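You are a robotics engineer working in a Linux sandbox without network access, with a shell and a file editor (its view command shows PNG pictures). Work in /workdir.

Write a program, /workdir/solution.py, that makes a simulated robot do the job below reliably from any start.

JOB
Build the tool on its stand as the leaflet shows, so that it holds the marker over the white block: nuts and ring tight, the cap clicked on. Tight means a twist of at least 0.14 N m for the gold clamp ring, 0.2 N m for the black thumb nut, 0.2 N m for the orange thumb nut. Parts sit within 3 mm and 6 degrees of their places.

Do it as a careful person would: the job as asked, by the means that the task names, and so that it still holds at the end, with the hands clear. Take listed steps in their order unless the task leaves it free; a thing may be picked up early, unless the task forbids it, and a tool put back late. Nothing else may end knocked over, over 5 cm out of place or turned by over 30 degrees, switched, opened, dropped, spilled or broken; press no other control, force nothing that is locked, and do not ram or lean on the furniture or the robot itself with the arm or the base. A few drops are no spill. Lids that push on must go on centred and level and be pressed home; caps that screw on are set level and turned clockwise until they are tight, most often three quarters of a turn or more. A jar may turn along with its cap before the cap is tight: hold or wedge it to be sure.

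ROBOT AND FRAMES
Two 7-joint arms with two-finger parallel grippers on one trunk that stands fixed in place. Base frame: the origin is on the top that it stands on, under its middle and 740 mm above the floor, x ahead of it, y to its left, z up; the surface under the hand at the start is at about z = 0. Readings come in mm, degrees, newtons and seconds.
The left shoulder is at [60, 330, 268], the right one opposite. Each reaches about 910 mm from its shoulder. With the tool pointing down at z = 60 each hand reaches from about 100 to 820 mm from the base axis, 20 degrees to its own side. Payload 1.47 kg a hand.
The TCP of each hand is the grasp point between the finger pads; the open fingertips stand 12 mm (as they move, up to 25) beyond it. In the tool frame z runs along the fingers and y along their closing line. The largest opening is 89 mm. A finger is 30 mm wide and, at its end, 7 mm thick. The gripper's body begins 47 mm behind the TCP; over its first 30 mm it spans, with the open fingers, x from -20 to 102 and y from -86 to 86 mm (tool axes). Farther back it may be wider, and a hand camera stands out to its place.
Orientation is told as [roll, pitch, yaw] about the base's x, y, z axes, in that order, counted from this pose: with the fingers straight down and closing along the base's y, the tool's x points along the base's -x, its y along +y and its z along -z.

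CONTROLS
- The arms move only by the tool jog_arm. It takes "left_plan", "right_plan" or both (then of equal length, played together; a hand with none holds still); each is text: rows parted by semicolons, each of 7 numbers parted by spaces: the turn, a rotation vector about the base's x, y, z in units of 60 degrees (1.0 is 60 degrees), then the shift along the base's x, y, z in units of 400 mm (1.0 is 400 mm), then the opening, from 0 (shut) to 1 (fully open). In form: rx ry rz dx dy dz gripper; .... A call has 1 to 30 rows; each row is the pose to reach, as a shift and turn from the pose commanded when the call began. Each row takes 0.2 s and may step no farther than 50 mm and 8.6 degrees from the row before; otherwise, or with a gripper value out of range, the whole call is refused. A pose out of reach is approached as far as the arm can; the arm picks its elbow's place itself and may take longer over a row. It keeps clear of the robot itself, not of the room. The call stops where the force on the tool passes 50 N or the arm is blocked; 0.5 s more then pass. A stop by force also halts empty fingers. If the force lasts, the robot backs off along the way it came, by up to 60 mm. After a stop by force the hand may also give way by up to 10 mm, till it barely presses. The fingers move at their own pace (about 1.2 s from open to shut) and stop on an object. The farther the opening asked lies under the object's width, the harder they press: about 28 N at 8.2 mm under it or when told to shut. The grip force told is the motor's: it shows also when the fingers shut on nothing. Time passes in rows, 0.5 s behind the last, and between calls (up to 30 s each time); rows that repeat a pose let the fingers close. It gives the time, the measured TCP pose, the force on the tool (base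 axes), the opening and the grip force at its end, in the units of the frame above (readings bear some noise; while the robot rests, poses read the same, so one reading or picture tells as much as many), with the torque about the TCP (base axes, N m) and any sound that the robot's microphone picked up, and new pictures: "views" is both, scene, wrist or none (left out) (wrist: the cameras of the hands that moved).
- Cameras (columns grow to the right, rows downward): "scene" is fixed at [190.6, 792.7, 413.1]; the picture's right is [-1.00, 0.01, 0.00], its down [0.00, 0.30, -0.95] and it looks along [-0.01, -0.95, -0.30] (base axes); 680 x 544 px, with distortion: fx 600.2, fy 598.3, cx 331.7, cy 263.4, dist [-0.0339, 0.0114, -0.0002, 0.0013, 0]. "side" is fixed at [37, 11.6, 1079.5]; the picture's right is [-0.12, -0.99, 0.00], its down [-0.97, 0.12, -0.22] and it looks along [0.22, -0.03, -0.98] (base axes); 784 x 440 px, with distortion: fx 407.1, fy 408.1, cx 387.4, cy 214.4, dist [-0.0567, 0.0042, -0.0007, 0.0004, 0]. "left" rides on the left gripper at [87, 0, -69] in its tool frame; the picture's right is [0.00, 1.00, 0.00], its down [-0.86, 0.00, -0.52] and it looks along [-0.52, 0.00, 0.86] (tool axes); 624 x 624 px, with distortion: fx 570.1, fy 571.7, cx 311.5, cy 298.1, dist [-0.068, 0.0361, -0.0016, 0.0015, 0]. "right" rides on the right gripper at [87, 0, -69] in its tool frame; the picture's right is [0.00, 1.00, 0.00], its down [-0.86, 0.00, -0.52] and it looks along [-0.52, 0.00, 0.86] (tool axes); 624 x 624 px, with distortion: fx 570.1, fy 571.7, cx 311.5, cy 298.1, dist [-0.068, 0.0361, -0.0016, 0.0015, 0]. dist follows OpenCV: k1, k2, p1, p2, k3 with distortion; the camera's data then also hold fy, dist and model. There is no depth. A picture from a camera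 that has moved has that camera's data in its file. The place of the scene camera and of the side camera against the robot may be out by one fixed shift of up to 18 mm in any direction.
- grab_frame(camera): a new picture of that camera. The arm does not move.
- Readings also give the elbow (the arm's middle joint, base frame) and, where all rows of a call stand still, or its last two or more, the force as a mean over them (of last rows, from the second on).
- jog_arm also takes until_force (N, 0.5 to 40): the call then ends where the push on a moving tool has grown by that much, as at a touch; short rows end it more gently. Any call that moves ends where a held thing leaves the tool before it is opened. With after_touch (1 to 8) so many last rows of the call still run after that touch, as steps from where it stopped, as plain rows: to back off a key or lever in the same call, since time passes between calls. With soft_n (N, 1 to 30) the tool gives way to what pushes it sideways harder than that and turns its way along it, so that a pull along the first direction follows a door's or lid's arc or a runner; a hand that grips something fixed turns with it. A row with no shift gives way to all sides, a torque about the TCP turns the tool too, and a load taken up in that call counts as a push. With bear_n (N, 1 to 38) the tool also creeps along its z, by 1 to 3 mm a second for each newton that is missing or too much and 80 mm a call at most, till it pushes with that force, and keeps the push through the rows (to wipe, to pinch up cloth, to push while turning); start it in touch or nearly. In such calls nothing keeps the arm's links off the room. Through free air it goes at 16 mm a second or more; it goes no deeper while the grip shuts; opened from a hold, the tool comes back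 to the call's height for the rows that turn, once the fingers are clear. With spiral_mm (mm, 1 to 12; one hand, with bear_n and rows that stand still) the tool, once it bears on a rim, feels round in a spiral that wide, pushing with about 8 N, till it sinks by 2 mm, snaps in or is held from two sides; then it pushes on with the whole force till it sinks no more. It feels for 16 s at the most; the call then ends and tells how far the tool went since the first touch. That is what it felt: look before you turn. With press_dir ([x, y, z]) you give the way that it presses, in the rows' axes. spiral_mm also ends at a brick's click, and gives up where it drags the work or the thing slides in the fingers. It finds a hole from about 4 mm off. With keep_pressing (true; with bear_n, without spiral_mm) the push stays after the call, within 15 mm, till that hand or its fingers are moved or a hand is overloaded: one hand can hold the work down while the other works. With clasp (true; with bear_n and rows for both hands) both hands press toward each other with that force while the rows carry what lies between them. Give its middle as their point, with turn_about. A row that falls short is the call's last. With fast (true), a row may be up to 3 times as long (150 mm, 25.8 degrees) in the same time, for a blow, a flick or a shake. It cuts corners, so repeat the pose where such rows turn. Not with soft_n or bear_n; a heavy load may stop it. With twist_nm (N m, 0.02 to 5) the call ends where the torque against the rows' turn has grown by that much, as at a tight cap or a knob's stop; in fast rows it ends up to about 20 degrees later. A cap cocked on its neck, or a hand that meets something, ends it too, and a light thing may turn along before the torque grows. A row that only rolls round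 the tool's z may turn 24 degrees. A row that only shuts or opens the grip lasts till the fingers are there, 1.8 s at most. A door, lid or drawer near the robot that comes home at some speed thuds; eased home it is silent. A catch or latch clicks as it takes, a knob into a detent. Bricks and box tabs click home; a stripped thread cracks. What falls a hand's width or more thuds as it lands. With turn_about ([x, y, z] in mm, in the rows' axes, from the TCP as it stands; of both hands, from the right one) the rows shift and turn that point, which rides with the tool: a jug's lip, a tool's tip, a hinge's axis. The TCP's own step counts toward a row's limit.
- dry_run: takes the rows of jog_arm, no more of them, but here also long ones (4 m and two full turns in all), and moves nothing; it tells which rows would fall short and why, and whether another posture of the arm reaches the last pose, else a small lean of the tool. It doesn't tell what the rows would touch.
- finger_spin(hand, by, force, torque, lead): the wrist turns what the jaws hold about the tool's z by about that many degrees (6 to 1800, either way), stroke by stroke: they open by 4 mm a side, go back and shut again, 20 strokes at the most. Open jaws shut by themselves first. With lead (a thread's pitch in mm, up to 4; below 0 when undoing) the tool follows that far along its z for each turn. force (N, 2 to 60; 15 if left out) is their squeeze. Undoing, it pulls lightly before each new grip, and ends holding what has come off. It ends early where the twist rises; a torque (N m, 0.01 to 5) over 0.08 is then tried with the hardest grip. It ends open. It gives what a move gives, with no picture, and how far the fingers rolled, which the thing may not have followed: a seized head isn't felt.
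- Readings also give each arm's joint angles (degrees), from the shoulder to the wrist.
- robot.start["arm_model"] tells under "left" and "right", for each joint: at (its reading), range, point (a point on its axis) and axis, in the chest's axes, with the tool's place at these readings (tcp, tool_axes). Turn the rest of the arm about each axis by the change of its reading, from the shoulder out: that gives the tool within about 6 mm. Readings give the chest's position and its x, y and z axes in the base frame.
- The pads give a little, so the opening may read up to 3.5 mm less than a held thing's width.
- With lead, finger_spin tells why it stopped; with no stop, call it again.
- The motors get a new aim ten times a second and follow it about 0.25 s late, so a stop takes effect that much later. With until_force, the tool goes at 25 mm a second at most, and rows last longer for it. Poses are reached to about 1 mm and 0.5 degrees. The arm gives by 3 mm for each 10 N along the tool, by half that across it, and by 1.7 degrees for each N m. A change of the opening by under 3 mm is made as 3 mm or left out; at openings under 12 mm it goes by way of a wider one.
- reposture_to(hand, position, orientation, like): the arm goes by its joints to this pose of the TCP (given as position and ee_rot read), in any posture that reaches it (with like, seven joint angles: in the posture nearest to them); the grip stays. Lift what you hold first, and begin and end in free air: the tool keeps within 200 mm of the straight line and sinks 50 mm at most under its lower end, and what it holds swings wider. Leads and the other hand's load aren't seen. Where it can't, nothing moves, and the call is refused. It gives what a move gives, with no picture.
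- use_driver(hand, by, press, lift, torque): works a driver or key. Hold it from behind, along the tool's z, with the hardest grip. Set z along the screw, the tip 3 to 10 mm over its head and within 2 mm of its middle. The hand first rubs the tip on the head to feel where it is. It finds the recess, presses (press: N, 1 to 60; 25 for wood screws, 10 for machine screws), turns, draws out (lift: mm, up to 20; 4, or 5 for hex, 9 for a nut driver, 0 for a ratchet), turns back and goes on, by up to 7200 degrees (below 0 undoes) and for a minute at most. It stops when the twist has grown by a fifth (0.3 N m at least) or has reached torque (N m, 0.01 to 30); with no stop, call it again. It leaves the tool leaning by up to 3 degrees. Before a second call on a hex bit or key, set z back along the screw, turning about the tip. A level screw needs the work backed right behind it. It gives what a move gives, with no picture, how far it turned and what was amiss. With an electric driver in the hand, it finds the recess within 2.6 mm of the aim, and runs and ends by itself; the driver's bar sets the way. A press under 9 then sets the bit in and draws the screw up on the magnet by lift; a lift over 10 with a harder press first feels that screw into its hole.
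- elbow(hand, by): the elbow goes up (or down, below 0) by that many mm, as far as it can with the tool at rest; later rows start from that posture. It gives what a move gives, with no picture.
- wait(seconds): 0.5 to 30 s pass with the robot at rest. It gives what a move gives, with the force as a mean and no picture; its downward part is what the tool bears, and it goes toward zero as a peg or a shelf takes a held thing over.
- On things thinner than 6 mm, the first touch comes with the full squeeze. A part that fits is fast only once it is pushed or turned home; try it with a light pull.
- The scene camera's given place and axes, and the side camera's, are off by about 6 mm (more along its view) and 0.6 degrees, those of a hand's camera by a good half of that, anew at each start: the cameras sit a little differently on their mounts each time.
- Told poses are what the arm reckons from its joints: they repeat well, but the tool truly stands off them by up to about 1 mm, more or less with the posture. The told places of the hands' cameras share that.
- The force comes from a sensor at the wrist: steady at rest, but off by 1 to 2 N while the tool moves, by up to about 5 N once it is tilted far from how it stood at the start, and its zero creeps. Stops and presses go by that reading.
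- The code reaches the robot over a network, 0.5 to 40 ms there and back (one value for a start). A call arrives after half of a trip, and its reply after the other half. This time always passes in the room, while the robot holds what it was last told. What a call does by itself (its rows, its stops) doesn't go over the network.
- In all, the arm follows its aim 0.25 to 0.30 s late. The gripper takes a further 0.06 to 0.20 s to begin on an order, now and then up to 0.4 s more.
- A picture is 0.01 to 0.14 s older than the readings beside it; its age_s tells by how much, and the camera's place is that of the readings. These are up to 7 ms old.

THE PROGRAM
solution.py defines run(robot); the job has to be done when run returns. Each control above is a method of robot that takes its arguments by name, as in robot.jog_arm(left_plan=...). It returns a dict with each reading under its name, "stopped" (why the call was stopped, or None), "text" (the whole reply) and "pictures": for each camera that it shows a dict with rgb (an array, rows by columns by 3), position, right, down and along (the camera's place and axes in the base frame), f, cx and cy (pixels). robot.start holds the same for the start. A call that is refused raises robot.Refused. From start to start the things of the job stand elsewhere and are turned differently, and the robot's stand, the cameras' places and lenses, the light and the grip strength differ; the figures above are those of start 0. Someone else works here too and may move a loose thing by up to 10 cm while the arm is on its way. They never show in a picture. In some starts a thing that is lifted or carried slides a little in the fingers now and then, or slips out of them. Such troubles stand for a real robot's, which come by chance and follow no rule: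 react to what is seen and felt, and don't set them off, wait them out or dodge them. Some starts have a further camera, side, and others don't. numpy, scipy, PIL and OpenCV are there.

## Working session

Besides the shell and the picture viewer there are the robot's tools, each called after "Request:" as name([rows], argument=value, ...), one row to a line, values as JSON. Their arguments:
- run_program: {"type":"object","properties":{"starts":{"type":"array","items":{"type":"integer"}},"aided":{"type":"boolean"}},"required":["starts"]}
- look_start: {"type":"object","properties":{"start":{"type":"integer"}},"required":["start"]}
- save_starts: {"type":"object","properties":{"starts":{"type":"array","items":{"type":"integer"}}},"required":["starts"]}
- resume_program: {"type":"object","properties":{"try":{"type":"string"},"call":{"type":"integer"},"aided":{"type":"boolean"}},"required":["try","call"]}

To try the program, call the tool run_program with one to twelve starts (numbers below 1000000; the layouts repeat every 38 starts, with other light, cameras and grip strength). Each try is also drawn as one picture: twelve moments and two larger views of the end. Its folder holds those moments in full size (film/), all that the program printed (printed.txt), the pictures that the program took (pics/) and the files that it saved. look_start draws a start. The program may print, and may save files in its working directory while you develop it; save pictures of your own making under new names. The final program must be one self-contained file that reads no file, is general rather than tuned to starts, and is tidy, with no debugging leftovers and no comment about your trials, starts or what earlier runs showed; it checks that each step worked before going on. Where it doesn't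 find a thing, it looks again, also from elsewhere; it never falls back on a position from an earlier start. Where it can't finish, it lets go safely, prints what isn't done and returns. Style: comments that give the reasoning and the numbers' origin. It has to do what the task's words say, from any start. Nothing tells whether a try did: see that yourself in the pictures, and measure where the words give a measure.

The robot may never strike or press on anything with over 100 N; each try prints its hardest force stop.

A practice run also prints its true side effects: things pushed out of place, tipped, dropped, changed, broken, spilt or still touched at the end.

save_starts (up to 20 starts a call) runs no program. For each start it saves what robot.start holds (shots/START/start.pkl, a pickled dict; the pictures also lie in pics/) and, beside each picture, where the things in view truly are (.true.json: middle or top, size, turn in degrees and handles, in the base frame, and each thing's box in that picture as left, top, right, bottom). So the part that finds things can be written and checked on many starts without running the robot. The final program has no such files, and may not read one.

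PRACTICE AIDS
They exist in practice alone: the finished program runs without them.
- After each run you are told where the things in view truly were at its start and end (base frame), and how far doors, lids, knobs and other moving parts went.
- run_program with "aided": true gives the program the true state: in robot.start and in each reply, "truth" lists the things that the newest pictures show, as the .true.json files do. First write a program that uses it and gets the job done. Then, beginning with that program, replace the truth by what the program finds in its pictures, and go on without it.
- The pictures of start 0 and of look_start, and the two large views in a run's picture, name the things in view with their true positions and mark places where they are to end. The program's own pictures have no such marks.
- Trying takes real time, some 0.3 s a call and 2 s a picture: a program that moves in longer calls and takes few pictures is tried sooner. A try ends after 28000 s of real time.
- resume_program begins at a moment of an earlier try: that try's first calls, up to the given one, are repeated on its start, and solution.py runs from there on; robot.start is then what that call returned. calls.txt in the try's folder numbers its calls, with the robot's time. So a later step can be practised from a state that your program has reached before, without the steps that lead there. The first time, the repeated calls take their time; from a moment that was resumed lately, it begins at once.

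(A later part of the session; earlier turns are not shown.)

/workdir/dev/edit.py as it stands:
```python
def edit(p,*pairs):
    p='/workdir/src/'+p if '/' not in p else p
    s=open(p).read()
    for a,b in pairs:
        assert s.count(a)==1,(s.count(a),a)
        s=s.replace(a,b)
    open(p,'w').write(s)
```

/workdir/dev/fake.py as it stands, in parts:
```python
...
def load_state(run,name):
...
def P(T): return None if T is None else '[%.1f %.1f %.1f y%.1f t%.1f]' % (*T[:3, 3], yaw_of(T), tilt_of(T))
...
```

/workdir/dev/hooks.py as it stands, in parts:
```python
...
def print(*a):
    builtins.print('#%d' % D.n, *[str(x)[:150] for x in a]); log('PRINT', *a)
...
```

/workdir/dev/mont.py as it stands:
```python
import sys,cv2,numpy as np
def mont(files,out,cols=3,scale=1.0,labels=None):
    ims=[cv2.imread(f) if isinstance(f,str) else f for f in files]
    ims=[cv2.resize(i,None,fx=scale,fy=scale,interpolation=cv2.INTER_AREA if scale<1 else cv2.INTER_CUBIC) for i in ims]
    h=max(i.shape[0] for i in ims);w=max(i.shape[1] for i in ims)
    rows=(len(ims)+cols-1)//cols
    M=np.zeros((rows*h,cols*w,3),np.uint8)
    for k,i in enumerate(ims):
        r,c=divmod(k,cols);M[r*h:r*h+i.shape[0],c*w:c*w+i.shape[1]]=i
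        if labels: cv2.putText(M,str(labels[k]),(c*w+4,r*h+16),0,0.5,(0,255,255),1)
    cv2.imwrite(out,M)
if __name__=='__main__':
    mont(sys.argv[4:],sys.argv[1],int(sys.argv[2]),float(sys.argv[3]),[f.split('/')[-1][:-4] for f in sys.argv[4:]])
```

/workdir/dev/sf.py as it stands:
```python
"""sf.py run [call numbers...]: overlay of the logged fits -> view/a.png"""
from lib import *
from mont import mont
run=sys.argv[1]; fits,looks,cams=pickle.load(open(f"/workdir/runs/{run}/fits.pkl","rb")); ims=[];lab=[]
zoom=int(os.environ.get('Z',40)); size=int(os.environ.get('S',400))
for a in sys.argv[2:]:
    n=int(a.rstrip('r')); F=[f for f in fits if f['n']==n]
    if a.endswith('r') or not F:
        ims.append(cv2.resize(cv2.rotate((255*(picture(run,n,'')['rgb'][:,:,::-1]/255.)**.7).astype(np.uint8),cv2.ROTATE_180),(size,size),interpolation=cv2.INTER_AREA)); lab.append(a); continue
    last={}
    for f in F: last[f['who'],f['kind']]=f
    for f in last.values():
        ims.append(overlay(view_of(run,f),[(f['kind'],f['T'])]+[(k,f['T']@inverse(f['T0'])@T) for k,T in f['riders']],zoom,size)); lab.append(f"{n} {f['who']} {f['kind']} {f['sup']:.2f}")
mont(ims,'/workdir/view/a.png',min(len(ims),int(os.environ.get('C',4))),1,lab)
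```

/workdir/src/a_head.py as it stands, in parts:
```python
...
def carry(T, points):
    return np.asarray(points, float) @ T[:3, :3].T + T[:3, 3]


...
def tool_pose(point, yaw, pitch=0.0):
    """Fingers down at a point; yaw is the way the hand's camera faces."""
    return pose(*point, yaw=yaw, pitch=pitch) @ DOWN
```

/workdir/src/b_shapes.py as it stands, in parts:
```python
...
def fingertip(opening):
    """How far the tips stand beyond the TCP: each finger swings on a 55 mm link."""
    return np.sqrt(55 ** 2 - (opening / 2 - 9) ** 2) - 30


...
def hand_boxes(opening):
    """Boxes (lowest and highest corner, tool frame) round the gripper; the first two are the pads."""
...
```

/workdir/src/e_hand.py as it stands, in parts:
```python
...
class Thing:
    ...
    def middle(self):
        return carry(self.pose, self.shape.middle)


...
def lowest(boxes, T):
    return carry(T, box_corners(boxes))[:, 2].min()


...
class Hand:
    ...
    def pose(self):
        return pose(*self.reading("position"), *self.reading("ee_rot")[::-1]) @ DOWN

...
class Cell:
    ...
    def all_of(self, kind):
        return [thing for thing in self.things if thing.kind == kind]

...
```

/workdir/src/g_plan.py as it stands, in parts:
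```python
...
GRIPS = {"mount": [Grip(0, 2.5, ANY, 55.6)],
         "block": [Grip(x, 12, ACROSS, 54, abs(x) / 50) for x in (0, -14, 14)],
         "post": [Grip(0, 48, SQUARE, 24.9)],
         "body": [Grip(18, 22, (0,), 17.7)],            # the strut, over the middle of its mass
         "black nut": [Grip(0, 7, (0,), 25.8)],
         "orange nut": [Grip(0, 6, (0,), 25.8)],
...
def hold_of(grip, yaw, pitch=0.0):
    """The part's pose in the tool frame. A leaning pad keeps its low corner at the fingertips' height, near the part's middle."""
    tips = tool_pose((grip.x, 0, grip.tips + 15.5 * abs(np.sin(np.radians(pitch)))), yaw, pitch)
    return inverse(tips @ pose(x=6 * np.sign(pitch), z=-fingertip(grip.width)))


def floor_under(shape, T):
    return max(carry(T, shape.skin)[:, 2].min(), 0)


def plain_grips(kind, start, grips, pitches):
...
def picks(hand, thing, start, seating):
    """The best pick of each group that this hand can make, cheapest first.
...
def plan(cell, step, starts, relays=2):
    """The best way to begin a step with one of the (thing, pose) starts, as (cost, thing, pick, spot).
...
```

```bash
cd /workdir; sed -n 392,475p runs/041_start35/log.txt | sed 's/, /,/g' | cut -c1-230; ls runs/041_start35
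```

```text
  PLAN black nut cost 8.3 (9.3s) left pick 3.1 pitch -30 graze False open 42 thing [118.8 204.7 -0.0 y6.7 t0.0] spot [480.0 335.9 0.0 y180.0 t0.0]
  #225 t458/609 rep r 1  [408.7,-420.7,358.1] [0.1,0.1,-142.3] F [-0.1,0.4,0.2] M [-0.08,0.0,0.01] w 31.7 0.0 q -16,-23,1,118,0,85,-53
  #226 t460/611 rep r 1  [83.1,-598.9,460.0] [-0.1,0.1,164.9] F [-0.1,0.3,0.3] M [-0.05,0.0,0.0] w 31.7 0.1 q -81,-33,-2,108,-1,105,-68
  #227 t462/612 jog l 2  [83.5,598.6,460.2] [0.1,0.0,-164.9] F [0.6,0.3,0.5] M [-0.05,0.09,0.0] w 41.6 0.1 q -81,-33,-2,108,-1,106,-68
  #228 t464/613 rep l 1  [296.1,487.5,349.9] [6.7,-7.8,166.6] F [1.1,0.4,0.1] M [-0.07,0.15,0.01] w 41.6 0.0 q -32,-28,-1,122,-1,97,-45
  #229 t465/615 rep l 1  [310.9,256.1,240.3] [7.3,-18.6,138.0] F [0.5,0.1,0.6] M [-0.03,0.04,0.02] w 41.6 0.1 q 14,-24,3,137,0,88,-24
  #230 t467/617 rep l 1  [142.3,143.9,142.4] [-0.3,-29.9,111.9] F [1.3,-0.1,0.5] M [0.0,0.16,0.1] w 41.6 0.0 q 60,-20,7,151,1,79,-3
  #231 t468/618 jog l 2  [142.8,144.5,139.1] [-0.1,-29.8,112.0] F [1.0,0.5,0.3] M [-0.07,0.12,0.09] w 41.6 0.1 q 60,-19,7,151,1,78,-3
  #232 look left
    fit relocate black nut sup 0.87 d [-0.13 -0.69  0.  ] [-0.    0.    0.46]
  #233 t469/621 jog l 4  [123.3,192.2,49.1] [-0.1,-29.9,112.0] F [0.8,0.3,0.2] M [-0.04,0.11,0.08] w 41.6 0.0 q 59,-15,8,166,1,58,-3
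  #234 look left
    fit relocate black nut sup 0.59 d [-0.1  -0.44  0.  ] [-0.    0.   -9.86]
    search black nut 30 [(0.65,[-0.1,-0.4])]
  #235 t470/623 jog l 2  [123.3,192.1,49.1] [-0.1,-29.8,112.0] F [1.0,0.4,0.5] M [-0.07,0.11,0.08] w 41.6 0.0 q 59,-15,8,166,1,58,-3
  #236 t472/624 jog l 3 {'until_force': 8} [121.5,196.7,39.6] [-0.1,-29.8,112.0] F [1.1,0.2,0.6] M [-0.05,0.11,0.09] w 41.6 0.1 q 59,-13,8,167,1,56,-3
  #237 t473/625 jog l 2  [121.8,195.9,40.8] [0.0,-29.8,111.5] F [0.7,-0.2,5.1] M [-0.05,0.18,0.1] w 22.4 27.9 q 59,-14,8,167,1,56,-3
  #238 look left
    fit take black nut sup 0.48 d [-0.62  0.65  0.  ] [-0. -0. -0.]
    fit take black nut sup 0.49 d [-0.04  0.03 -0.01] [ 0.04  0.38 -0.3 ]
  #239 t474/628 jog l 6  [128.6,178.5,74.3] [-0.1,-29.7,111.6] F [1.1,0.3,0.1] M [-0.03,0.13,0.08] w 0.0 22.7 q 59,-17,8,162,2,64,-3 stopped in row 2 (left hand): the held thing left the tool; the commanded pose is now the measure
PRINT the black nut slipped out of the fingers
 > recover
  #240 t475/628 jog l 2  [128.8,178.5,73.9] [-0.1,-29.8,111.5] F [1.1,0.4,0.6] M [-0.09,0.14,0.09] w 7.9 0.0 q 59,-17,8,162,1,64,-3
  #241 t477/629 jog l 4  [141.9,144.2,138.4] [-0.1,-29.8,111.5] F [1.3,0.0,-0.1] M [0.01,0.17,0.09] w 7.9 0.0 q 58,-19,9,151,1,78,-3
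 > find black nut
  #242 t479/631 jog l 2  [141.9,144.2,138.2] [-0.1,-29.8,111.5] F [1.4,0.0,-0.1] M [0.02,0.17,0.09] w 88.8 0.1 q 58,-19,9,151,1,78,-3
  #243 t480/632 rep l 1  [164.2,118.2,214.8] [-0.2,0.2,119.8] F [0.8,0.4,-0.5] M [-0.07,0.12,-0.01] w 88.8 0.1 q 62,-50,1,158,1,71,3
  #244 look left
  #245 t482/635 rep l 1  [57.0,147.3,214.8] [0.1,0.2,29.9] F [0.8,0.4,0.1] M [-0.05,0.11,0.0] w 88.8 0.1 q 90,-65,0,164,1,81,-60
  #246 look left
  #247 t486/639 rep l 1  [193.5,226.6,214.6] [0.0,-0.2,-150.1] F [0.7,0.4,0.1] M [-0.06,0.1,0.0] w 88.8 0.0 q 37,-69,0,165,0,84,67
  #248 look left
    leads [(0.27,[115.0,212.0,16.0],3),(0.2,[-20.0,127.0,45.0],2),(0.19,[35.0,242.0,100.0],2),(0.17,[-55.0,142.0,28.0],2),(0.17,[-55.0,347.0,5.0],1),(0.16,[-55.0,97.0,5.0],1)]
    best_pose black nut [114.99 211.87  16.  ] 0.70 [116.6 210.6 -0.4 y140.8 t3.1]
    polish settle black nut 0.68 [116.3 210.8 0.0 y146.5 t0.0] -> [116.0 210.8 0.0 y147.4 t0.0]
  FOUND black nut [116.0 210.8 0.0 y147.4 t0.0] middle [116.04 210.81   7.15] 
  PLAN black nut cost 9.9 (8.4s) left pick 4.6 pitch 30 graze False open 42 thing [116.0 210.8 0.0 y147.4 t0.0] spot [480.0 335.9 0.0 y90.0 t0.0]
  #249 t497/657 jog l 2  [193.4,226.4,214.5] [0.0,-0.2,-150.0] F [0.4,0.1,0.3] M [-0.02,0.05,0.0] w 42.2 0.2 q 37,-69,0,165,1,84,67
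  #250 t500/660 rep l 1  [96.3,148.7,142.6] [0.1,30.1,-107.5] F [1.4,0.4,0.1] M [-0.04,0.18,0.09] w 42.2 0.0 q 58,-30,31,156,3,78,154
  #251 t501/660 jog l 2  [96.6,148.6,139.2] [0.0,30.1,-107.5] F [0.8,0.3,0.6] M [-0.05,0.12,0.06] w 42.2 0.0 q 58,-29,32,156,3,77,154
  #252 look left
    fit relocate black nut sup 0.96 d [ 0.58 -0.09  0.  ] [ 0.   -0.   -0.17]
  #253 t502/663 jog l 4  [112.9,198.6,48.8] [-0.1,30.1,-107.5] F [1.1,0.4,0.3] M [-0.06,0.14,0.08] w 42.2 0.0 q 55,-23,34,171,2,57,155
  #254 look left
    fit relocate black nut sup 0.85 d [-0.21  0.1   0.  ] [-0.    0.   -0.82]
  #255 t503/665 jog l 2  [112.9,198.5,48.8] [0.0,30.1,-107.5] F [1.1,0.5,0.3] M [-0.07,0.14,0.08] w 42.2 0.0 q 55,-23,34,171,2,57,155
  #256 t504/666 jog l 3 {'until_force': 8} [114.2,203.6,39.9] [0.0,30.1,-107.5] F [1.1,0.4,0.6] M [-0.08,0.14,0.07] w 42.2 0.1 q 54,-22,35,172,1,54,156
  #257 t506/667 jog l 2  [114.4,202.8,40.2] [0.0,30.1,-107.5] F [0.5,0.0,3.6] M [0.0,0.1,0.06] w 23.1 27.9 q 54,-22,35,172,1,54,156
  #258 look left
    fit take black nut sup 0.77 d [ 0.07 -0.22  0.  ] [-0.  0. -0.]
    fit take black nut sup 0.76 d [-0.    0.02 -0.01] [-0.   -0.09 -0.01]
  #259 t508/671 jog l 6  [97.2,149.4,139.2] [0.0,30.1,-107.5] F [1.3,0.4,0.2] M [-0.06,0.16,0.08] w 23.1 28.1 q 58,-30,32,156,3,77,153
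 > set_down
  #260 t509/673 jog l 3  [97.9,149.4,194.6] [0.0,30.1,-107.5] F [0.7,0.3,0.0] M [-0.04,0.08,0.04] w 22.8 27.8 q 58,-35,29,150,2,88,150
  #261 t512/677 rep l 1  [306.0,108.3,204.6] [2.2,-21.2,167.3] F [0.2,0.6,0.0] M [-0.07,0.01,0.04] w 22.8 28.3 q 15,-10,19,130,13,80,16
  #262 t515/679 rep l 1  [519.1,332.5,197.7] [0.9,21.7,101.7] F [-0.6,4.3,-2.6] M [-0.43,-0.09,0.03] w 0.0 20.8 q -21,0,12,124,26,59,-102 heard: thud stopped (left hand): the held thing left the tool; the commanded pose is now the
PRINT the black nut slipped out of the fingers
 > recover
 > find black nut
  #263 t518/682 jog l 2  [519.4,325.5,199.2] [0.7,21.9,101.0] F [0.2,0.5,0.0] M [-0.07,0.02,-0.01] w 88.8 0.1 q -21,-0,12,124,26,59,-102
  #264 t519/683 rep l 1  [450.8,290.1,214.4] [0.0,0.0,30.0] F [0.9,0.5,0.1] M [-0.08,0.13,0.01] w 88.8 0.1 q 6,-14,-1,134,-0,60,-144
  #265 look left
  #266 t524/688 rep l 1  [588.1,368.8,215.1] [0.0,0.0,-149.9] F [0.8,0.4,0.1] M [-0.06,0.12,0.0] w 88.8 0.0 q -0,12,-4,104,1,64,25
  #267 look left
  #268 t526/690 rep l 1  [479.8,397.8,214.4] [0.3,-0.1,-59.9] F [0.8,0.4,0.2] M [-0.05,0.12,0.0] w 88.8 0.0 q -9,-8,0,128,0,60,111
  #269 look left
    leads [(0.3,[629.0,364.0,5.0],3),(0.13,[664.0,384.0,70.0],2),(0.1,[599.0,384.0,45.0],2),(0.1,[564.0,399.0,100.0],2),(0.09,[659.0,279.0,70.0],3),(0.09,[539.0,314.0,100.0],2)]
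    best_pose black nut [539.11 314.28 100.  ] 0.12 [554.4 294.4 126.0 y-18.6 t37.6]
  #270 t529/696 rep l 1  [561.1,403.4,209.8] [0.0,0.1,-30.3] F [1.0,0.4,0.6] M [-0.07,0.15,0.0] w 88.8 0.0 q -9,8,1,110,-0,62,142
  #271 look left
  #272 t532/698 rep l 1  [631.2,367.9,224.3] [0.0,20.0,-120.1] F [0.7,1.0,0.3] M [-0.15,0.11,0.0] w 88.8 0.0 q 19,14,-19,105,-16,53,70
  #273 look left
  #274 t534/701 jog l 9  [588.7,325.9,504.7] [0.1,20.0,-120.1] F [1.0,0.6,0.6] M [-0.1,0.15,0.04] w 88.8 0.1 q 22,14,-16,58,-15,100,62
  #275 t538/703 rep l 1  [588.8,402.6,504.5] [0.0,19.9,120.2] F [0.5,0.4,0.0] M [-0.07,0.06,-0.03] w 88.8 0.1 q -22,19,7,50,18,106,-69
  #276 t540/705 jog l 9  [630.8,360.0,224.1] [0.0,19.9,120.1] F [0.4,0.4,-0.3] M [-0.08,0.04,-0.02] w 88.8 0.2 q -17,14,9,103,20,57,-79
  #277 look left
    leads [(0.29,[634.0,359.0,5.0],3),(0.1,[594.0,384.0,70.0],2),(0.09,[654.0,409.0,100.0],2)]
    best_pose black nut [634.11 359.28   5.  ] 0.83 [629.0 360.1 14.5 y-179.1 t179.6]
    polish settle black nut 0.83 [628.9 360.1 14.3 y21.4 t180.0] -> [628.9 360.1 14.3 y22.0 t180.0]
  FOUND black nut [628.9 360.1 14.3 y22.0 t180.0] middle [628.93 360.12   7.15] 
  PLAN black nut cost inf (2.1s)
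PRINT no way to take the black nut
 > recover
calls.txt
film
film.png
fits.pkl
log.txt
pics
printed.txt
solution.py
state_0.pkl
state_1.pkl
state_2.pkl
state_3.pkl
state_4.pkl
state_5.pkl
state_6.pkl
state_end.pkl
state_find241.pkl
state_find262.pkl
truth.pkl
```

```bash
cd /workdir; S=420 C=3 python dev/sf.py 041_start35 267r 269r 271r; cat src/f_survey.py src/f_tfind.py
```

```text
# ---------------------------------------------------------------- finding things

ON_BENCH = {"stand": 1, "easel": 1, "rack": 1, "body": 1, "block": 1, "mount": 1, "carriage": 1, "plate": 1,
            "post": 2, "black nut": 2, "orange nut": 1, "ring": 1}
# Where the other parts stand in the rack: along it, and the height of their lower end.
IN_RACK = (("rod", -95, 4), ("rod", -55, 4), ("spring", -20, 20), ("spring", 15, 20), ("cap", 50, 20), ("marker", 90, 23))


def overlap(a, b):
    """Whether two things claim the same room, by more than the 4 mm that a far look may be off."""
    apart = norm(carry(a.pose, a.shape.middle) - carry(b.pose, b.shape.middle))
    if not 22 < apart < 450:
        return apart <= 22
    for outer, inner in ((a, b), (b, a)):
        back = inverse(outer.pose) @ inner.pose
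        points = carry(back, np.r_[inner.shape.skin[::3], [inner.shape.middle]])
        if any((points @ faces[:, :3].T + faces[:, 3]).max(1).min() < -4 for faces in outer.shape.solids):
            return True
    return False


def in_frame(tool, points):
    """Which points a hand's camera would show well: inside the picture, and not near the fingers."""
    local = carry(inverse(tool @ CAMERA), points)
    x, y = local[:, :2].T / np.maximum(local[:, 2], 1)
    return (np.abs(x) < 0.47 - 0.5 * (y - 0.05).clip(0)) & (y > -0.45) & (y < 0.33)


def calibrate(hand, views):
    """Correct the camera's place on the hand so that all its looks at the stand agree.

    In each look the stand and the open fingers are fitted freely. The fingers
    fix where the camera is; the stand, seen from several sides, how it is turned.
    Until the stand has been found, the fingers alone must do.
    """
    stand = hand.cell.stand
    others = hand.cell.solids(without=[stand])
    # What is expected: the mount within 2 to 3 mm and 0.3 degrees; the stand flat on the table.
    prior = np.r_[2, 2, 3, np.radians([0.3] * 3), 20, 20, 1.5, np.radians([0.15, 0.15, 5])] ** -2.0
    total, stand_pose = np.zeros(12), stand.pose if stand else pose()
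    for turn, reaches in enumerate(((16, 10, 6, 4), (40, 24, 16, 10, 6, 3), (16, 10, 6, 3), (4, 2, 2))):
        A, b = np.diag(prior), -prior * total
        for view, shape in itertools.product(views, [SHAPES["stand"]] * bool(stand) + [OPEN_FINGERS] * bool(turn)):
            is_stand = shape is not OPEN_FINGERS
            expected = stand_pose if is_stand else view.tool
            centre = expected[:3, 3]
            T, support = fit(view, shape, expected, (3, 3, 3, 0.3, 0.3, 0.3) if turn else ON_TABLE,
                             reaches[-4:] if is_stand else reaches, others)
            if support < (0.5 if is_stand else 0.75):
                continue
            seen, pull = Sight(view, shape, T, others).equations(T, centre, 2)
            pull += seen @ np.r_[T[:3, 3] - centre, np.radians(turn_between(expected, T))]
            # Each look at the stand has an error of its own: the arm reckons to 0.5 mm, and the
            # plate's bevelled edge leaves its distance open. The fingers are the same in all looks.
            slip = np.r_[(0.5, 0.5, 2) if is_stand else (0.1, 0.1, 0.1), np.radians([0.15, 0.15, 0.1])]
            loosen = np.linalg.inv(np.eye(6) + seen * slip ** 2) / (1 if is_stand else len(views))
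            R, lever = view.camera[:3, :3], np.cross(np.eye(3), centre - view.eye)
            jacobian = np.c_[np.block([[R, -lever @ R], [0 * R, R]]), -np.eye(6) * is_stand]
            A, b = A + jacobian.T @ loosen @ seen @ jacobian, b - jacobian.T @ loosen @ pull
        step = np.linalg.solve(A, b)
        total += step
        hand.mount = hand.mount @ twisted(np.eye(4), step[:6], np.zeros(3))
        stand_pose = twisted(stand_pose, step[6:], stand_pose[:3, 3])


def stations_round(hand, point):
    """Up to three tool poses, well apart, from which the hand's camera looks at a point; and their total cost."""
    around, options = Surroundings(hand, later=True), []
    for yaw, (distance, pitch, cost) in itertools.product(range(0, 360, 30), ((320, 0, 0), (320, 20, 1), (430, 10, 2))):
        T = tool_pose(point, yaw, pitch) @ pose(*(-CAMERA[:3, 3] - distance * CAMERA[:3, 2]))
        if around.tool_gap(T, FULL_OPENING) > 25:
            eye = carry(T, CAMERA[:3, 3])
            hidden = any(blocked(shape.solids, carry(inverse(at), [point]), carry(inverse(at), eye))[0]
                         for shape, at in hand.cell.solids())
            options.append((cost + 3 * hidden + around.posture([T])[0] + hand.distrust(T), yaw, T))
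    chosen = []
    for cost, yaw, T in sorted(options, key=lambda option: option[0]):
        if cost < 8 and len(chosen) < 3 and all(abs(wrap(yaw - other)) > 70 for _, other, _ in chosen):
            chosen.append((cost, yaw, T))
    return sum(cost - 8 for cost, _, _ in chosen), [T for _, _, T in chosen]


def look_round(hands, point, count=3):
    """Pictures of a point from so many sides, by the hand that reaches round it best."""
    # A hand that is parked has a long way to come.
    _, stations, hand = min(((cost + norm(hand.pose[:2, 3] - point[:2]) / 200, stations, hand) for hand in hands
                             for cost, stations in [stations_round(hand, point)]), key=lambda option: option[0])
    views = []
    for T in stations[:count]:
        try:
            hand.cell.make_way(hand)
            hand.travel(T, opening=FULL_OPENING)
            views.append(hand.look())
        except Trouble as why:
            print(why)
            hand.failures.append(T)
    return views


class Survey:
    """Looks over the bench from high up, always from where most of the unseen table shows."""

    HEIGHT = 400.0      # the fingertips stay over 100 mm above the easel, the tallest thing

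    def __init__(self, cell):
        self.cell = cell
        self.spots = np.array([(x, y, 10.0) for x in range(-20, 700, 40) for y in range(-960, 961, 40)])
        self.views, self.sightings = [], []

    def shown(self, tool):
        shown = in_frame(tool, self.spots)
        for thing in self.cell.things:
            if thing.kind in ("trunk", "easel", "corner"):
                back = inverse(thing.pose)
                shown[shown] = ~blocked(thing.shape.solids, carry(back, self.spots[shown]),
                                        carry(back @ tool, CAMERA[:3, 3]), -12)
        return shown

    def next_station(self, hand, looks):
        """The best place for another look by this hand, while its half has table seen fewer times than that."""
        side = np.sign(hand.arm.shoulder[1])
        seen = sum(self.shown(view.tool) * 1 for view in self.views) + np.zeros(len(self.spots))
        wanted = self.cell.on_bench(self.spots) & (side * self.spots[:, 1] > -30) & (seen < looks)
        around = Surroundings(hand)
        stations = [tool_pose((x, side * y, self.HEIGHT), yaw) for x in (260, 350, 440)
                    for y in range(-60, 560, 100) for yaw in range(0, 360, 30)]
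        gains = [(self.shown(T) & wanted).sum() for T in stations]
        for k in np.argsort(gains)[::-1]:
            if gains[k] < 4:
                break
            if around.tool_gap(stations[k], FULL_OPENING) > 45 and around.posture([stations[k]])[0] < 1:
                return stations[k]
        return None

    def study(self, view):
        if np.allclose(view.hand.mount, np.eye(4)):
            calibrate(view.hand, [view])
        self.views.append(view)
        ahead = view.eye[:2] + 250 * view.camera[:2, 2] / norm(view.camera[:2, 2])
        zones = {kind: (ahead, 330) for kind in TOP_FACES if kind != "easel"}
        if self.cell.stand:     # any long edge passes for the easel's, so it is only sought behind the stand
            zones["easel"] = self.cell.stand.pose[:2, 3] + (220, 45), 150, 8
        self.sightings += [(support, kind, T, view) for kind, zone in zones.items()
                           for support, T in search(view, kind, *zone) if support > 0.55]
        self.sort_out()

    def sort_out(self):
        """Keep the best-supported sightings that fit together: no two in one place, none behind the easel."""
        def agreeing(kind, T):
            """The same thing in other views, which are off by up to 12 mm before the cameras are calibrated."""
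            best = {}
            for support, other, at, view in self.sightings:
                if other == kind and norm(at[:2, 3] - T[:2, 3]) < 14:
                    best[view] = max(best.get(view, (0,)), (support, *at[:2, 3]))
            return np.array(list(best.values()))

        ranked = []
        for support, kind, T, view in self.sightings:
            same = agreeing(kind, T)
            middle = np.average(same[:, 1:], 0, weights=same[:, 0] - 0.5)
            ranked.append((support + 0.08 * min(len(same) - 1, 2), kind, shifted(T, *(middle - T[:2, 3])), view))
        order = {"stand": 0, "easel": 1, "rack": 2}
        ranked.sort(key=lambda r: (order.get(r[1], 3), -r[0]))
        cell = self.cell
        cell.things = cell.all_of("trunk")
        for score, kind, T, view in ranked:
            thing = Thing(kind, T)
            if (score < 0.7 or len(cell.all_of(kind)) >= ON_BENCH[kind]
                    or not (100 < T[0, 3] < 450 if kind == "stand" else cell.stand and cell.on_bench(T[None, :3, 3])[0])
                    or any(overlap(thing, other) for other in cell.things)
                    or any(blocked(e.shape.solids, carry(inverse(e.pose), [thing.middle]), carry(inverse(e.pose), view.eye), 5)[0]
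                           for e in cell.all_of("easel"))):
                continue
            cell.things.append(thing)
            if kind == "stand":
                cell.things += [Thing("corner", pose(*(T[:2, 3] + corner))) for corner in CORNERS]
        # Until the stand tells where the walls are, they are taken to be as near as the bench allows.
        cell.things.append(Thing("walls", pose(*(cell.stand.pose[:2, 3] if cell.stand else (230, 230)))))
        for rack in cell.all_of("rack"):
            cell.things += [Thing(kind, rack.pose @ pose(x, 0, z), rack) for kind, x, z in IN_RACK]

    def missing(self):
        return [kind for kind, count in ON_BENCH.items() if len(self.cell.all_of(kind)) < count]

    def sweep(self, looks):
        """Look until all the table has been seen so many times; after the first round, only while something is missing."""
        for hand in self.cell.hands:
            for _ in range(8):
                station = self.next_station(hand, looks) if looks == 1 or self.missing() else None
                if station is None:
                    break
                self.cell.make_way(hand, self.HEIGHT)
                hand.travel(station, floor=self.HEIGHT)
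                self.study(hand.look())

    def calibrate(self):
        """Calibrate both cameras on three looks at the stand or more, and study all the pictures anew."""
        stand, views = self.cell.stand, self.views
        for hand in self.cell.hands:
            good = sum(Sight(view, stand.shape, stand.pose).share > 0.6 for view in views if view.hand is hand)
            if good < 3:
                views += look_round([hand], stand.middle, 3 - good)
            calibrate(hand, [view for view in views if view.hand is hand])
        self.views, self.sightings = [], []
        for view in views:
            self.study(view)

    def run(self):
        cell = self.cell
        self.sort_out()
        for looks in (1, 2, 3):
            if not cell.stand:
                self.sweep(looks)
        if cell.stand:
            self.calibrate()
        for looks in (1, 2, 3):
            self.sweep(looks)
        for kind in self.missing():
            if kind in ("stand", "rack", "easel"):
                raise Trouble(f"the {kind} was not found")
            for _ in range(ON_BENCH[kind] - len(cell.all_of(kind))):
                cell.things.append(Thing(kind, cell.stand.pose))
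                cell.things[-1].lost = True


# ---------------------------------------------------------------- things that have moved

FLAT = (1, 1, 0, 0, 0, 1)       # the freedoms of a thing that lies on a level top
STANDING = (1, 1, 0, 0, 0, 0)   # and of a round one that stands there
ROUND = DISCS + ("rod", "spring", "marker", "cap")


def clues_to(cell, views, thing, near):
    known = [other for other in cell.known(without=[thing]) if other.kind != "walls"]
    return [Clues(view, known, thing.kind, near) for view in views]


def least_likeness(kind):
    """Chance matches reach 0.2, and 0.3 for the two plain lines of a rod; a spring's outline is ragged."""
    return {"rod": 0.36, "spring": 0.22}.get(kind, 0.35)


def leads(cell, clues, near):
    """The places at which the views show something unexplained, likeliest first, each with its number of views."""
    across = np.arange(-260, 261, 5)
    heights = (5, 16, 28, 45, 70, 100) if len(clues) > 1 else (8,)
    grid = np.stack(np.meshgrid(near[0] + across, near[1] + across, heights), -1).reshape(-1, 3)
    grid = grid[cell.on_bench(grid)]
    strangeness, shown = np.array([clue.strangeness(grid) for clue in clues]).swapaxes(0, 1)
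    views = shown.sum(0)
    # What only one view shows is taken to lie on the table.
    merit = (np.sqrt(strangeness).sum(0) / (views + 0.3)) ** 2 * ((views > 1) | (grid[:, 2] < 10))
    found = []
    while merit.max(initial=0) > 0.08 and len(found) < 6:
        best = merit.argmax()
        found.append((merit[best], grid[best], views[best]))
        merit[norm(grid[:, :2] - grid[best, :2]) < 35] = 0
    return found


def slots_near(cell, kind, point, distance):
    """The poses in which this kind of part stands in the rack, as far as they are near a point in plan."""
    slots = [cell.all_of("rack")[0].pose @ pose(x, 0, z) for other, x, z in IN_RACK if other == kind]
    return [slot for slot in slots if norm(slot[:2, 3] - point[:2]) < distance]


def slot_of(cell, kind, T):
    """The slot of the rack that holds a part with this pose, or None."""
    ends = [T, T @ pose(z=2 * SHAPES[kind].middle[2], pitch=180)][:1 + (kind in EITHER_END)]
    return next((slot for end in ends for slot in slots_near(cell, kind, end[:3, 3], 8)
                 if tilt_of(end) < 25 and end[2, 3] < slot[2, 3] + 40), None)


def settle(cell, clues, thing, T):
    """Note a pose that was found. Most fallen parts are back in the rack, or lie flat or stand upright on
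    the table, the stand or the rack; that fixes their pose better than pictures do."""
    kind, shape, rack = thing.kind, thing.shape, cell.all_of("rack")[0]
    middle = carry(T, shape.middle)
    if kind in EITHER_END and T[2, 2] < 0:
        T = centred(shape, T @ pose(pitch=180), middle)
    tilt, way = tilt_of(T), np.degrees(np.arctan2(T[1, 2], T[0, 2]))
    if kind in ROUND:
        T = centred(shape, pose(yaw=way, pitch=tilt), middle)
    rest = slot = slot_of(cell, kind, T)
    square = 90 * round(tilt / 90)
    if slot is None:
        rest = centred(shape, pose(yaw=way if square else yaw_of(T), pitch=square), middle)
        low = carry(rest, shape.skin)[:, 2].min()
        rest = shifted(rest, z=min((0, PLATE_TOP, 20), key=lambda level: abs(level - low)) - low)
    rest_score, rest = polish(clues, shape, rest, FLAT, (1.4, 1, 0.7))
    T = rest if abs(tilt - square) < 15 and rest_score > 0.85 * likeness(clues, shape, T) else T
    if kind == "block" and sum(striped_end(clue.view, T) for clue in clues) < 0:
        T = T @ pose(yaw=180)
    thing.pose, thing.base, thing.lost = T, None if slot is None else rack, False


def find(cell, thing):
    """Find a part that has fallen or was moved: look round where it was last, follow up whatever
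    looks strange, and go over the whole bench from there outward."""
    last = np.r_[thing.middle[:2], 10]
    spots = np.array([(x, y, 10) for x in range(60, 700, 190) for y in range(-900, 901, 200)], float)
    spots = spots[cell.on_bench(spots)]
    queue = [(1.0, last, 3)] + [(0.12 - norm(spot - last) / 5000, spot, 1) for spot in spots if norm(spot - last) > 110]
    checked, visits = [], 0
    while queue and visits < 12:
        _, point, count = queue.pop(int(np.argmax([merit for merit, _, _ in queue])))
        if any(norm(point[:2] - other[:2]) < 35 for other in checked):
            continue
        visits += count > 1
        views = look_round(cell.hands, point, count)
        if not views:
            continue
        clues = clues_to(cell, views, thing, point)
        matches = []
        homes = [(1, carry(slot, thing.shape.middle), len(views)) for slot in slots_near(cell, thing.kind, point, 75)]
        for merit, lead, shown in homes + leads(cell, clues, point):
            # Three views with the part well inside them give its pose; any other lead needs its own looks.
            if shown > 1 and norm(lead[:2] - point[:2]) < 75:
                score, T = best_pose(clues, thing.kind, lead)
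                # The rack hides half of what stands in it, and a match just there is hardly chance.
                matches.append((score + 0.12 * (T is not None and slot_of(cell, thing.kind, T) is not None), T))
                if matches[-1][0] > 0.55:
                    break
            else:
                queue.append((merit, lead, 3))
        score, T = max(matches, key=lambda match: match[0], default=(0.0, None))
        if score > least_likeness(thing.kind):
            settle(cell, clues, thing, T)
            return
        checked += [point] * (count > 1)
    raise Trouble(f"the {thing.kind} can't be found")


def relocate(cell, view, thing, least):
    """Measure a loose thing again from close by. With less support than the least, it counts as lost."""
    others, before = cell.solids(without=[thing]), thing.pose
    upright = tilt_of(before) < 1
    if thing.base:      # the rack shows better than the thin, shiny things in it
        rack = thing.base
        T, support = fit(view, rack.shape, rack.pose, reaches=(16, 10, 6, 3, 2, 2), others=cell.solids(without=[rack]))
        if support > 0.6:
            cell.move(rack, T)
        if thing.kind in ("marker", "cap") and upright:
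            T, support = fit(view, thing.shape, thing.pose, (1, 1, 0.05, 1, 1, 0.01), (16, 10, 6, 3, 2, 2), others)
            thing.pose = T if support > 0.5 else thing.pose
    elif thing.kind in TOP_FACES and upright:
        T, support = fit(view, thing.shape, before, reaches=(12, 8, 5, 3, 2, 2), others=others)
        if support < 0.6 and before[2, 3] < 1:
            support, T = max([(support, T), *search(view, thing.kind, before[:2, 3], 30, others=others)], key=lambda f: f[0])
        # A round or square part may have been measured in another of its like turns.
        period = 1e-6 if thing.kind in ROUND else {"post": 90, "mount": 180}.get(thing.kind, 360)
        thing.lost = support < least
        thing.pose = before if thing.lost else T @ pose(yaw=period * round(wrap(yaw_of(before) - yaw_of(T)) / period))
    else:
        score, T = polish(clues_to(cell, [view], thing, thing.middle), thing.shape, before,
                          STANDING if upright and thing.kind in ROUND else FLAT)
        thing.lost = score < least * least_likeness(thing.kind)
        thing.pose = before if thing.lost else T
    if thing.lost:
        raise Trouble(f"the {thing.kind} is not where it was")
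```

View /workdir/view/a.png

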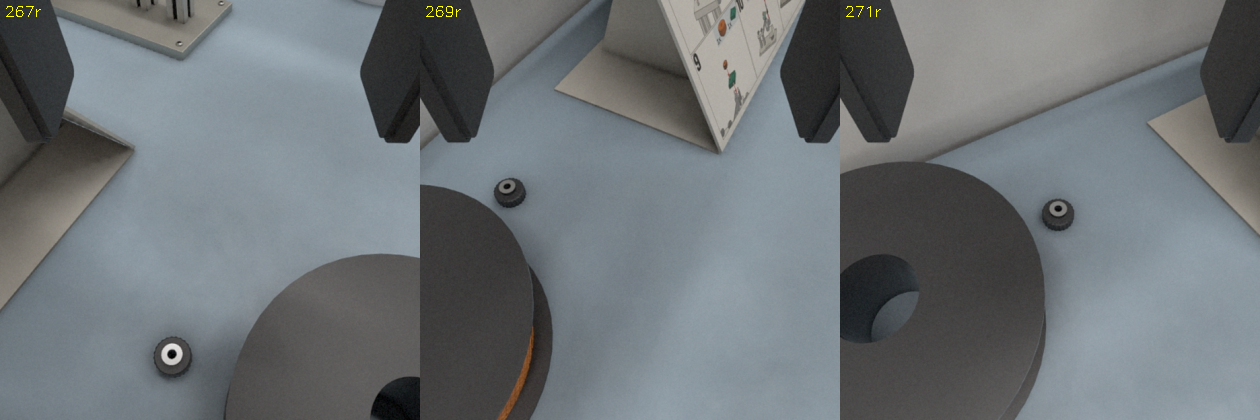

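```bash
cd /workdir; cat dev/t28.py dev/mc.py dev/fake.py dev/edit.py; grep -n "^stand\|^corner\|^easel" runs/041_start35/log.txt
```

```text
from fake import *
import time
for run in ('033_start26','033_start12','031_start11'):
    cell,steps=load_state(run,'4'); step=steps[4]; t=time.time()
    cost,thing,pick,spot=plan(cell,step,[(t,t.pose) for t in cell.all_of('body')])
    hand=pick.hand; T=pick.start@inverse(pick.hold); around=Surroundings(hand,[thing],later=True)
    c,q=way_in(around,T,pick.opening); print(run,'%.0fs'%(time.time()-t),hand.side,round(cost,1),P(thing.pose),'pitch',pick.pitch,'w',pick.width,pick.opening,'cost',round(pick.cost,1),P(spot),q.round())
    for p in picks(hand,thing,thing.pose,False)[:8]: print('    ',round(p.cost,1),p.pitch,p.width,p.opening)
"""mc.py mode layouts...: offline planning over layouts; mode n = nominal, d = with drops"""
from fake import *
import time
L=pickle.load(open('/workdir/dev/layouts.pkl','rb'))
def make(i):
    cell=Cell(Fake(i)); d=L[i]; S=d['stand']
    cell.things+=[Thing('stand',S),Thing('easel',d['easel']),Thing('rack',d['rack']),Thing('walls',pose(*S[:2,3]))]+[Thing('corner',pose(*(S[:2,3]+c))) for c in CORNERS]
    rack=cell.all_of('rack')[0]
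    cell.things+=[Thing(k,rack.pose@pose(x,0,z),rack) for k,x,z in IN_RACK]
    cell.things+=[Thing(k,pose(*c[:2],0,y)) for k,c,y in d['truth'] if k in ON_BENCH]
    if not cell.all_of('orange nut'): cell.things.append(Thing('orange nut',shifted(cell.all_of('ring')[0].pose,0,60)))
    return cell,leaflet(cell.stand)
def dropped(cell,thing,rng):
    kind,shape=thing.kind,thing.shape
    pts=np.concatenate([carry(t.pose,t.shape.skin) for t in cell.known(without=[thing])]); tree=cKDTree(pts[:,:2])
    while True:
        c=thing.middle[:2]+rng.normal(size=2)*(70 if kind in DISCS else 30 if kind in LONG else 15); yaw=rng.uniform(0,360)
        if not cell.on_bench(np.array([[*c,0]]))[0]: continue
        if kind in LONG:
            r=GRIPS[kind][0].width/2; half=shape.middle[2]; s=np.linspace(-half,half,41); d=pose(yaw=yaw)[:2,0]
            h=np.array([pts[k,2].max(initial=0) for k in tree.query_ball_point(c+s[:,None]*d,max(r,2.5))])
            if h.max()>32: continue
            z,slope=max((h[a]+(h[b]-h[a])*(0-s[a])/(s[b]-s[a]),(h[b]-h[a])/(s[b]-s[a])) for a in range(20) for b in range(21,41))
            if abs(slope)>.7: continue
            return centred(shape,pose(yaw=yaw,pitch=90-np.degrees(np.arctan(slope))),np.r_[c,z+r])
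        T=pose(yaw=yaw,pitch=rng.choice([0,0,0,90,180]) if kind in DISCS else 0)
        T=centred(shape,T,np.r_[c,0]); T=shifted(T,z=-carry(T,shape.skin)[:,2].min())
        h=np.array([pts[k,2].max(initial=0) for k in tree.query_ball_point(carry(T,shape.skin[::3])[:,:2],4)])
        if h.max()<1: return T
        if h.max()-h.min()<1 and h.max()<21: return shifted(T,z=h.max())
def chain(cell,step,only=None):
    out=[]
    for _ in range(4):
        t0=time.time(); cost,thing,pick,spot=plan(cell,step,[(t,t.pose) for t in cell.all_of(step.kind) if not t.placed and (only is None or t is only)])
        if pick is None: return out+['NONE(%.0fs)'%(time.time()-t0)],None,None
        out.append('%s%.1f'%(pick.hand.side[0],cost)+('/%d'%pick.pitch if pick.pitch else '')+('(%.0fs)'%(time.time()-t0) if time.time()-t0>8 else ''))
        if spot is None: return out,thing,pick
        thing.pose,thing.base=come_to_rest(thing.shape,spot),None
    return out+['LOOP'],None,None
def stroke_of(cell,step,holds,opening):
    opts=[(*best_seat(Surroundings(h,[step.thing],later=True),step,hold,opening),h,hold) for h in cell.hands for hold in holds]
    c,yaw,q,h,hold=min(opts,key=lambda o:o[0])
    if yaw is None: return 'NOROOM'
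    if not step.torque: return '%.1f'%c
    T=step.thing.pose@pose(yaw=yaw)@inverse(hold); Q=h.arm.postures(T); cell.robot.setq(h.side,Q[norm(Q-q).argmin()],T); cell.readings=cell.robot.r
    keep=m.Surroundings.__init__.__defaults__; m.Surroundings.__init__.__defaults__=((),True,0.0)
    try: return '%s%.1f:%d'%(h.side[0],c,swing(h,T,step.thing)[1])
    except Trouble: return 'NOSWING'
    finally: m.Surroundings.__init__.__defaults__=keep
if __name__=='__main__':
  mode=sys.argv[1]
  for i in map(int,sys.argv[2:]):
    cell,steps=make(i); rng=np.random.default_rng(i+int(os.environ.get('SEED',0))); line=[]
    for k,step in enumerate(steps):
        if mode=='d':
            thing=[t for t in cell.all_of(step.kind) if not t.placed][0]; keep=thing.pose,thing.base
            thing.pose=T=dropped(cell,thing,rng); thing.base=None
            out,th,pick=chain(cell,step,thing); thing.pose,thing.base=keep
            print('D',i,k,step.kind,P(T),' '.join(out),flush=True)
            if th is None or float(out[0][1:].split('/')[0].split('(')[0])>14: pickle.dump(T,open(f'/tmp/mc_{i}_{k}_{os.environ.get("SEED",0)}.pkl','wb'))
        else:
            out,thing,pick=chain(cell,step)
            thing=thing or [t for t in cell.all_of(step.kind) if not t.placed][0]
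        step.note(thing,0)
        if mode=='n':
            if step.torque: out.append('T'+stroke_of(cell,step,[hold_of(GRIPS[step.kind][0],0)],GRIPS[step.kind][0].width+RELEASE))
            if step.presses: out.append('P'+stroke_of(cell,step,[inverse(tool_pose((0,0,thing.shape.edges[:,2].max()+fingertip(0)),0))],0))
            pass
            line.append(step.kind[:3]+' '+','.join(out))
    if mode=='n': print('N',i,' | '.join(line),flush=True)
"""a kinematic stand-in for the robot, for planning checks"""
import sys,io; sys.path.insert(0,'/workdir/dev')
from lib import *
class Refused(Exception): pass
class Fake:
    Refused=Refused
    def __init__(s,i):
        s.start=pickle.load(open(f'/workdir/shots/{i%38}/start.pkl','rb')); s.r=dict(s.start)
        s.arm={h:Arm(s.start['arm_model'][h],pose(*s.start['chest position'])) for h in('left','right')}; s.n=0
    def setq(s,h,q,T):
        s.r=dict(s.r); s.r[h+'_joint angles']=list(q); s.r[h+'_position']=list(T[:3,3]); s.r[h+'_ee_rot']=list(Rotation.from_matrix((T@DOWN)[:3,:3]).as_euler('xyz',degrees=True)); s.r['stopped']=None; s.n+=1
        return s.r
    def reposture_to(s,hand,position,orientation,like): return s.setq(hand,like,pose(*position,*orientation[::-1])@DOWN)
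    def jog_arm(s,**k):
        h='left' if 'left_plan' in k else 'right'; row=np.array(k[h+'_plan'].split(';')[-1].split(),float)
        T=pose(*s.r[h+'_position'],*s.r[h+'_ee_rot'][::-1])@DOWN; T=twisted(T,np.r_[row[3:6]*400,np.radians(row[:3]*60)],T[:3,3])
        Q=s.arm[h].postures(T); q=Q[norm(Q-s.r[h+'_joint angles']).argmin()]; s.setq(h,q,T); s.r[h+'_grip_width']=row[6]*88.8; return s.r
    def dry_run(s,**k): return {'stopped':None}
    def grab_frame(s,camera): return {'pictures':s.start['pictures']}
def load_state(run,name):
    st=pickle.load(open(f'/workdir/runs/{run}/state_{name}.pkl','rb')); r=Fake(int(run.split('start')[1]))
    class Loader(pickle.Unpickler):
        def persistent_load(self,p): return m.__dict__[p[1]] if p[0]=='c' else SHAPES[p[1]] if p[0]=='s' else r
    cell,saved=Loader(io.BytesIO(st['blob'])).load(); r.r.update(cell.readings)
    for h in cell.hands: r.arm[h.side]=h.arm
    steps=leaflet(cell.stand)
    for s,d in zip(steps,saved): s.__dict__.update(d)
    return cell,steps
def P(T): return None if T is None else '[%.1f %.1f %.1f y%.1f t%.1f]' % (*T[:3, 3], yaw_of(T), tilt_of(T))
np.set_printoptions(precision=2,suppress=True,linewidth=200)
def edit(p,*pairs):
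    p='/workdir/src/'+p if '/' not in p else p
    s=open(p).read()
    for a,b in pairs:
        assert s.count(a)==1,(s.count(a),a)
        s=s.replace(a,b)
    open(p,'w').write(s)
65:stand [289.9 35.5 -0.0 y-89.9 t0.0] 
66:corner [602.9 -434.5 0.0 y0.0 t0.0] 
67:corner [602.9 502.5 0.0 y0.0 t0.0] 
68:easel [490.6 16.2 0.0 y1.3 t0.0] 
```

```bash
cd /workdir; python - <<'E'
import sys; sys.path.insert(0,'dev')
from edit import edit
edit('g_plan.py',('''    """The part's pose in the tool frame. A leaning pad keeps its low corner at the fingertips' height, near the part's middle."""
    tips = tool_pose((grip.x, 0, grip.tips + 15.5 * abs(np.sin(np.radians(pitch)))), yaw, pitch)
    return inverse(tips @ pose(x=6 * np.sign(pitch), z=-fingertip(grip.width)))
''','''    """The part's pose in the tool frame.

    A leaning pad must still reach down at the part's middle, or it would squeeze a round part out. So it
    is moved along until its low corner hangs only 3 mm lower than that, and 2.5 mm over the floor at least.
    """
    along = 15.5 * np.sign(pitch) - 3 / np.sin(np.radians(pitch)) if pitch else 0
    tips = tool_pose((grip.x, 0, max(grip.tips, 5.5 * bool(pitch))), yaw, pitch)
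    return inverse(tips @ pose(x=along, z=-fingertip(grip.width)))
'''))
E
cat > dev/t35.py <<'E'
from fake import *
import time
for kind in ('black nut','ring','mount'):
  g=GRIPS[kind][0]
  for p in (-45,-30,-15,0,15,30,45):
    T=inverse(hold_of(g,0,p)); b=hand_boxes(g.width)
    c=carry(T,[(15.5,0,fingertip(g.width)),(-15.5,0,fingertip(g.width))])
    print(kind,p,c[:,[0,2]].round(1).tolist(),'low body %.1f'%lowest(b[4:],T))
for run,name in (('041_start35','end'),('041_start35','6'),('041_start32','6'),('041_start29','6'),('041_start34','5'),('041_start34','6'),('041_start29','end')):
    cell,steps=load_state(run,name); step=steps[6 if name=='end' else int(name)]; t=time.time()
    cost,thing,pick,spot=plan(cell,step,[(t,t.pose) for t in cell.all_of('black nut') if not t.placed])
    print(run,name,cost,*(() if pick is None else (pick.hand.side,pick.pitch,pick.cost,P(thing.pose),P(spot))))
    if pick is None:
        for thing in cell.all_of('black nut'):
          if not thing.placed:
            for h in cell.hands:
                print(h.side,[(round(p.cost,1),p.pitch) for p in picks(h,thing,thing.pose,False)])
E
python dev/t35.py
```

```text
black nut -45 [[-3.0, 4.0], [18.9, 25.9]] low body -1.4
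black nut -30 [[-5.2, 4.0], [21.7, 19.5]] low body 32.7
black nut -15 [[-11.2, 4.0], [18.7, 12.0]] low body 41.8
black nut 0 [[-15.5, 7.0], [15.5, 7.0]] low body 46.0
black nut 15 [[-18.7, 12.0], [11.2, 4.0]] low body 41.8
black nut 30 [[-21.7, 19.5], [5.2, 4.0]] low body 38.0
black nut 45 [[-18.9, 25.9], [3.0, 4.0]] low body 31.9
ring -45 [[-3.0, 2.5], [18.9, 24.4]] low body -2.9
ring -30 [[-5.2, 2.5], [21.7, 18.0]] low body 31.1
ring -15 [[-11.2, 2.5], [18.7, 10.5]] low body 40.3
ring 0 [[-15.5, 2.5], [15.5, 2.5]] low body 41.5
ring 15 [[-18.7, 10.5], [11.2, 2.5]] low body 40.3
ring 30 [[-21.7, 18.0], [5.2, 2.5]] low body 36.5
ring 45 [[-18.9, 24.4], [3.0, 2.5]] low body 30.4
mount -45 [[-3.0, 2.5], [18.9, 24.4]] low body -5.1
mount -30 [[-5.2, 2.5], [21.7, 18.0]] low body 28.5
mount -15 [[-11.2, 2.5], [18.7, 10.5]] low body 40.3
mount 0 [[-15.5, 2.5], [15.5, 2.5]] low body 41.5
mount 15 [[-18.7, 10.5], [11.2, 2.5]] low body 40.3
mount 30 [[-21.7, 18.0], [5.2, 2.5]] low body 36.5
mount 45 [[-18.9, 24.4], [3.0, 2.5]] low body 30.4
041_start35 end inf
left [(np.float64(1.6), 180), (np.float64(4.0), -165), (np.float64(5.3), 165)]
right []
041_start35 6 8.420152196271172 left -30 3.1762387600669735 [118.8 204.7 -0.0 y6.7 t0.0] [480.0 335.9 0.0 y180.0 t0.0]
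041_start32 6 9.407244429448859 left -30 3.0738981511020227 [212.9 351.6 -0.0 y5.9 t0.0] [200.0 -125.3 0.0 y150.0 t0.0]
041_start29 6 9.922921745130335 left -30 4.628942102491139 [163.3 270.4 -0.0 y4.6 t0.0] [460.0 434.7 0.0 y180.0 t0.0]
041_start34 5 8.992886003874101 left -15 2.5412875064194047 [153.2 175.3 0.0 y-1.9 t0.0] [180.0 -124.4 0.0 y180.0 t0.0]
041_start34 6 16.384734467310263 left -30 9.387430706856298 [205.4 229.4 0.0 y1.7 t0.0] [180.0 -125.8 0.0 y150.0 t0.0]
041_start29 end 37.27151640827276 left -30 31.977536765633555 [131.4 305.9 0.0 y165.5 t0.0] [460.0 434.7 0.0 y-90.0 t0.0]
```

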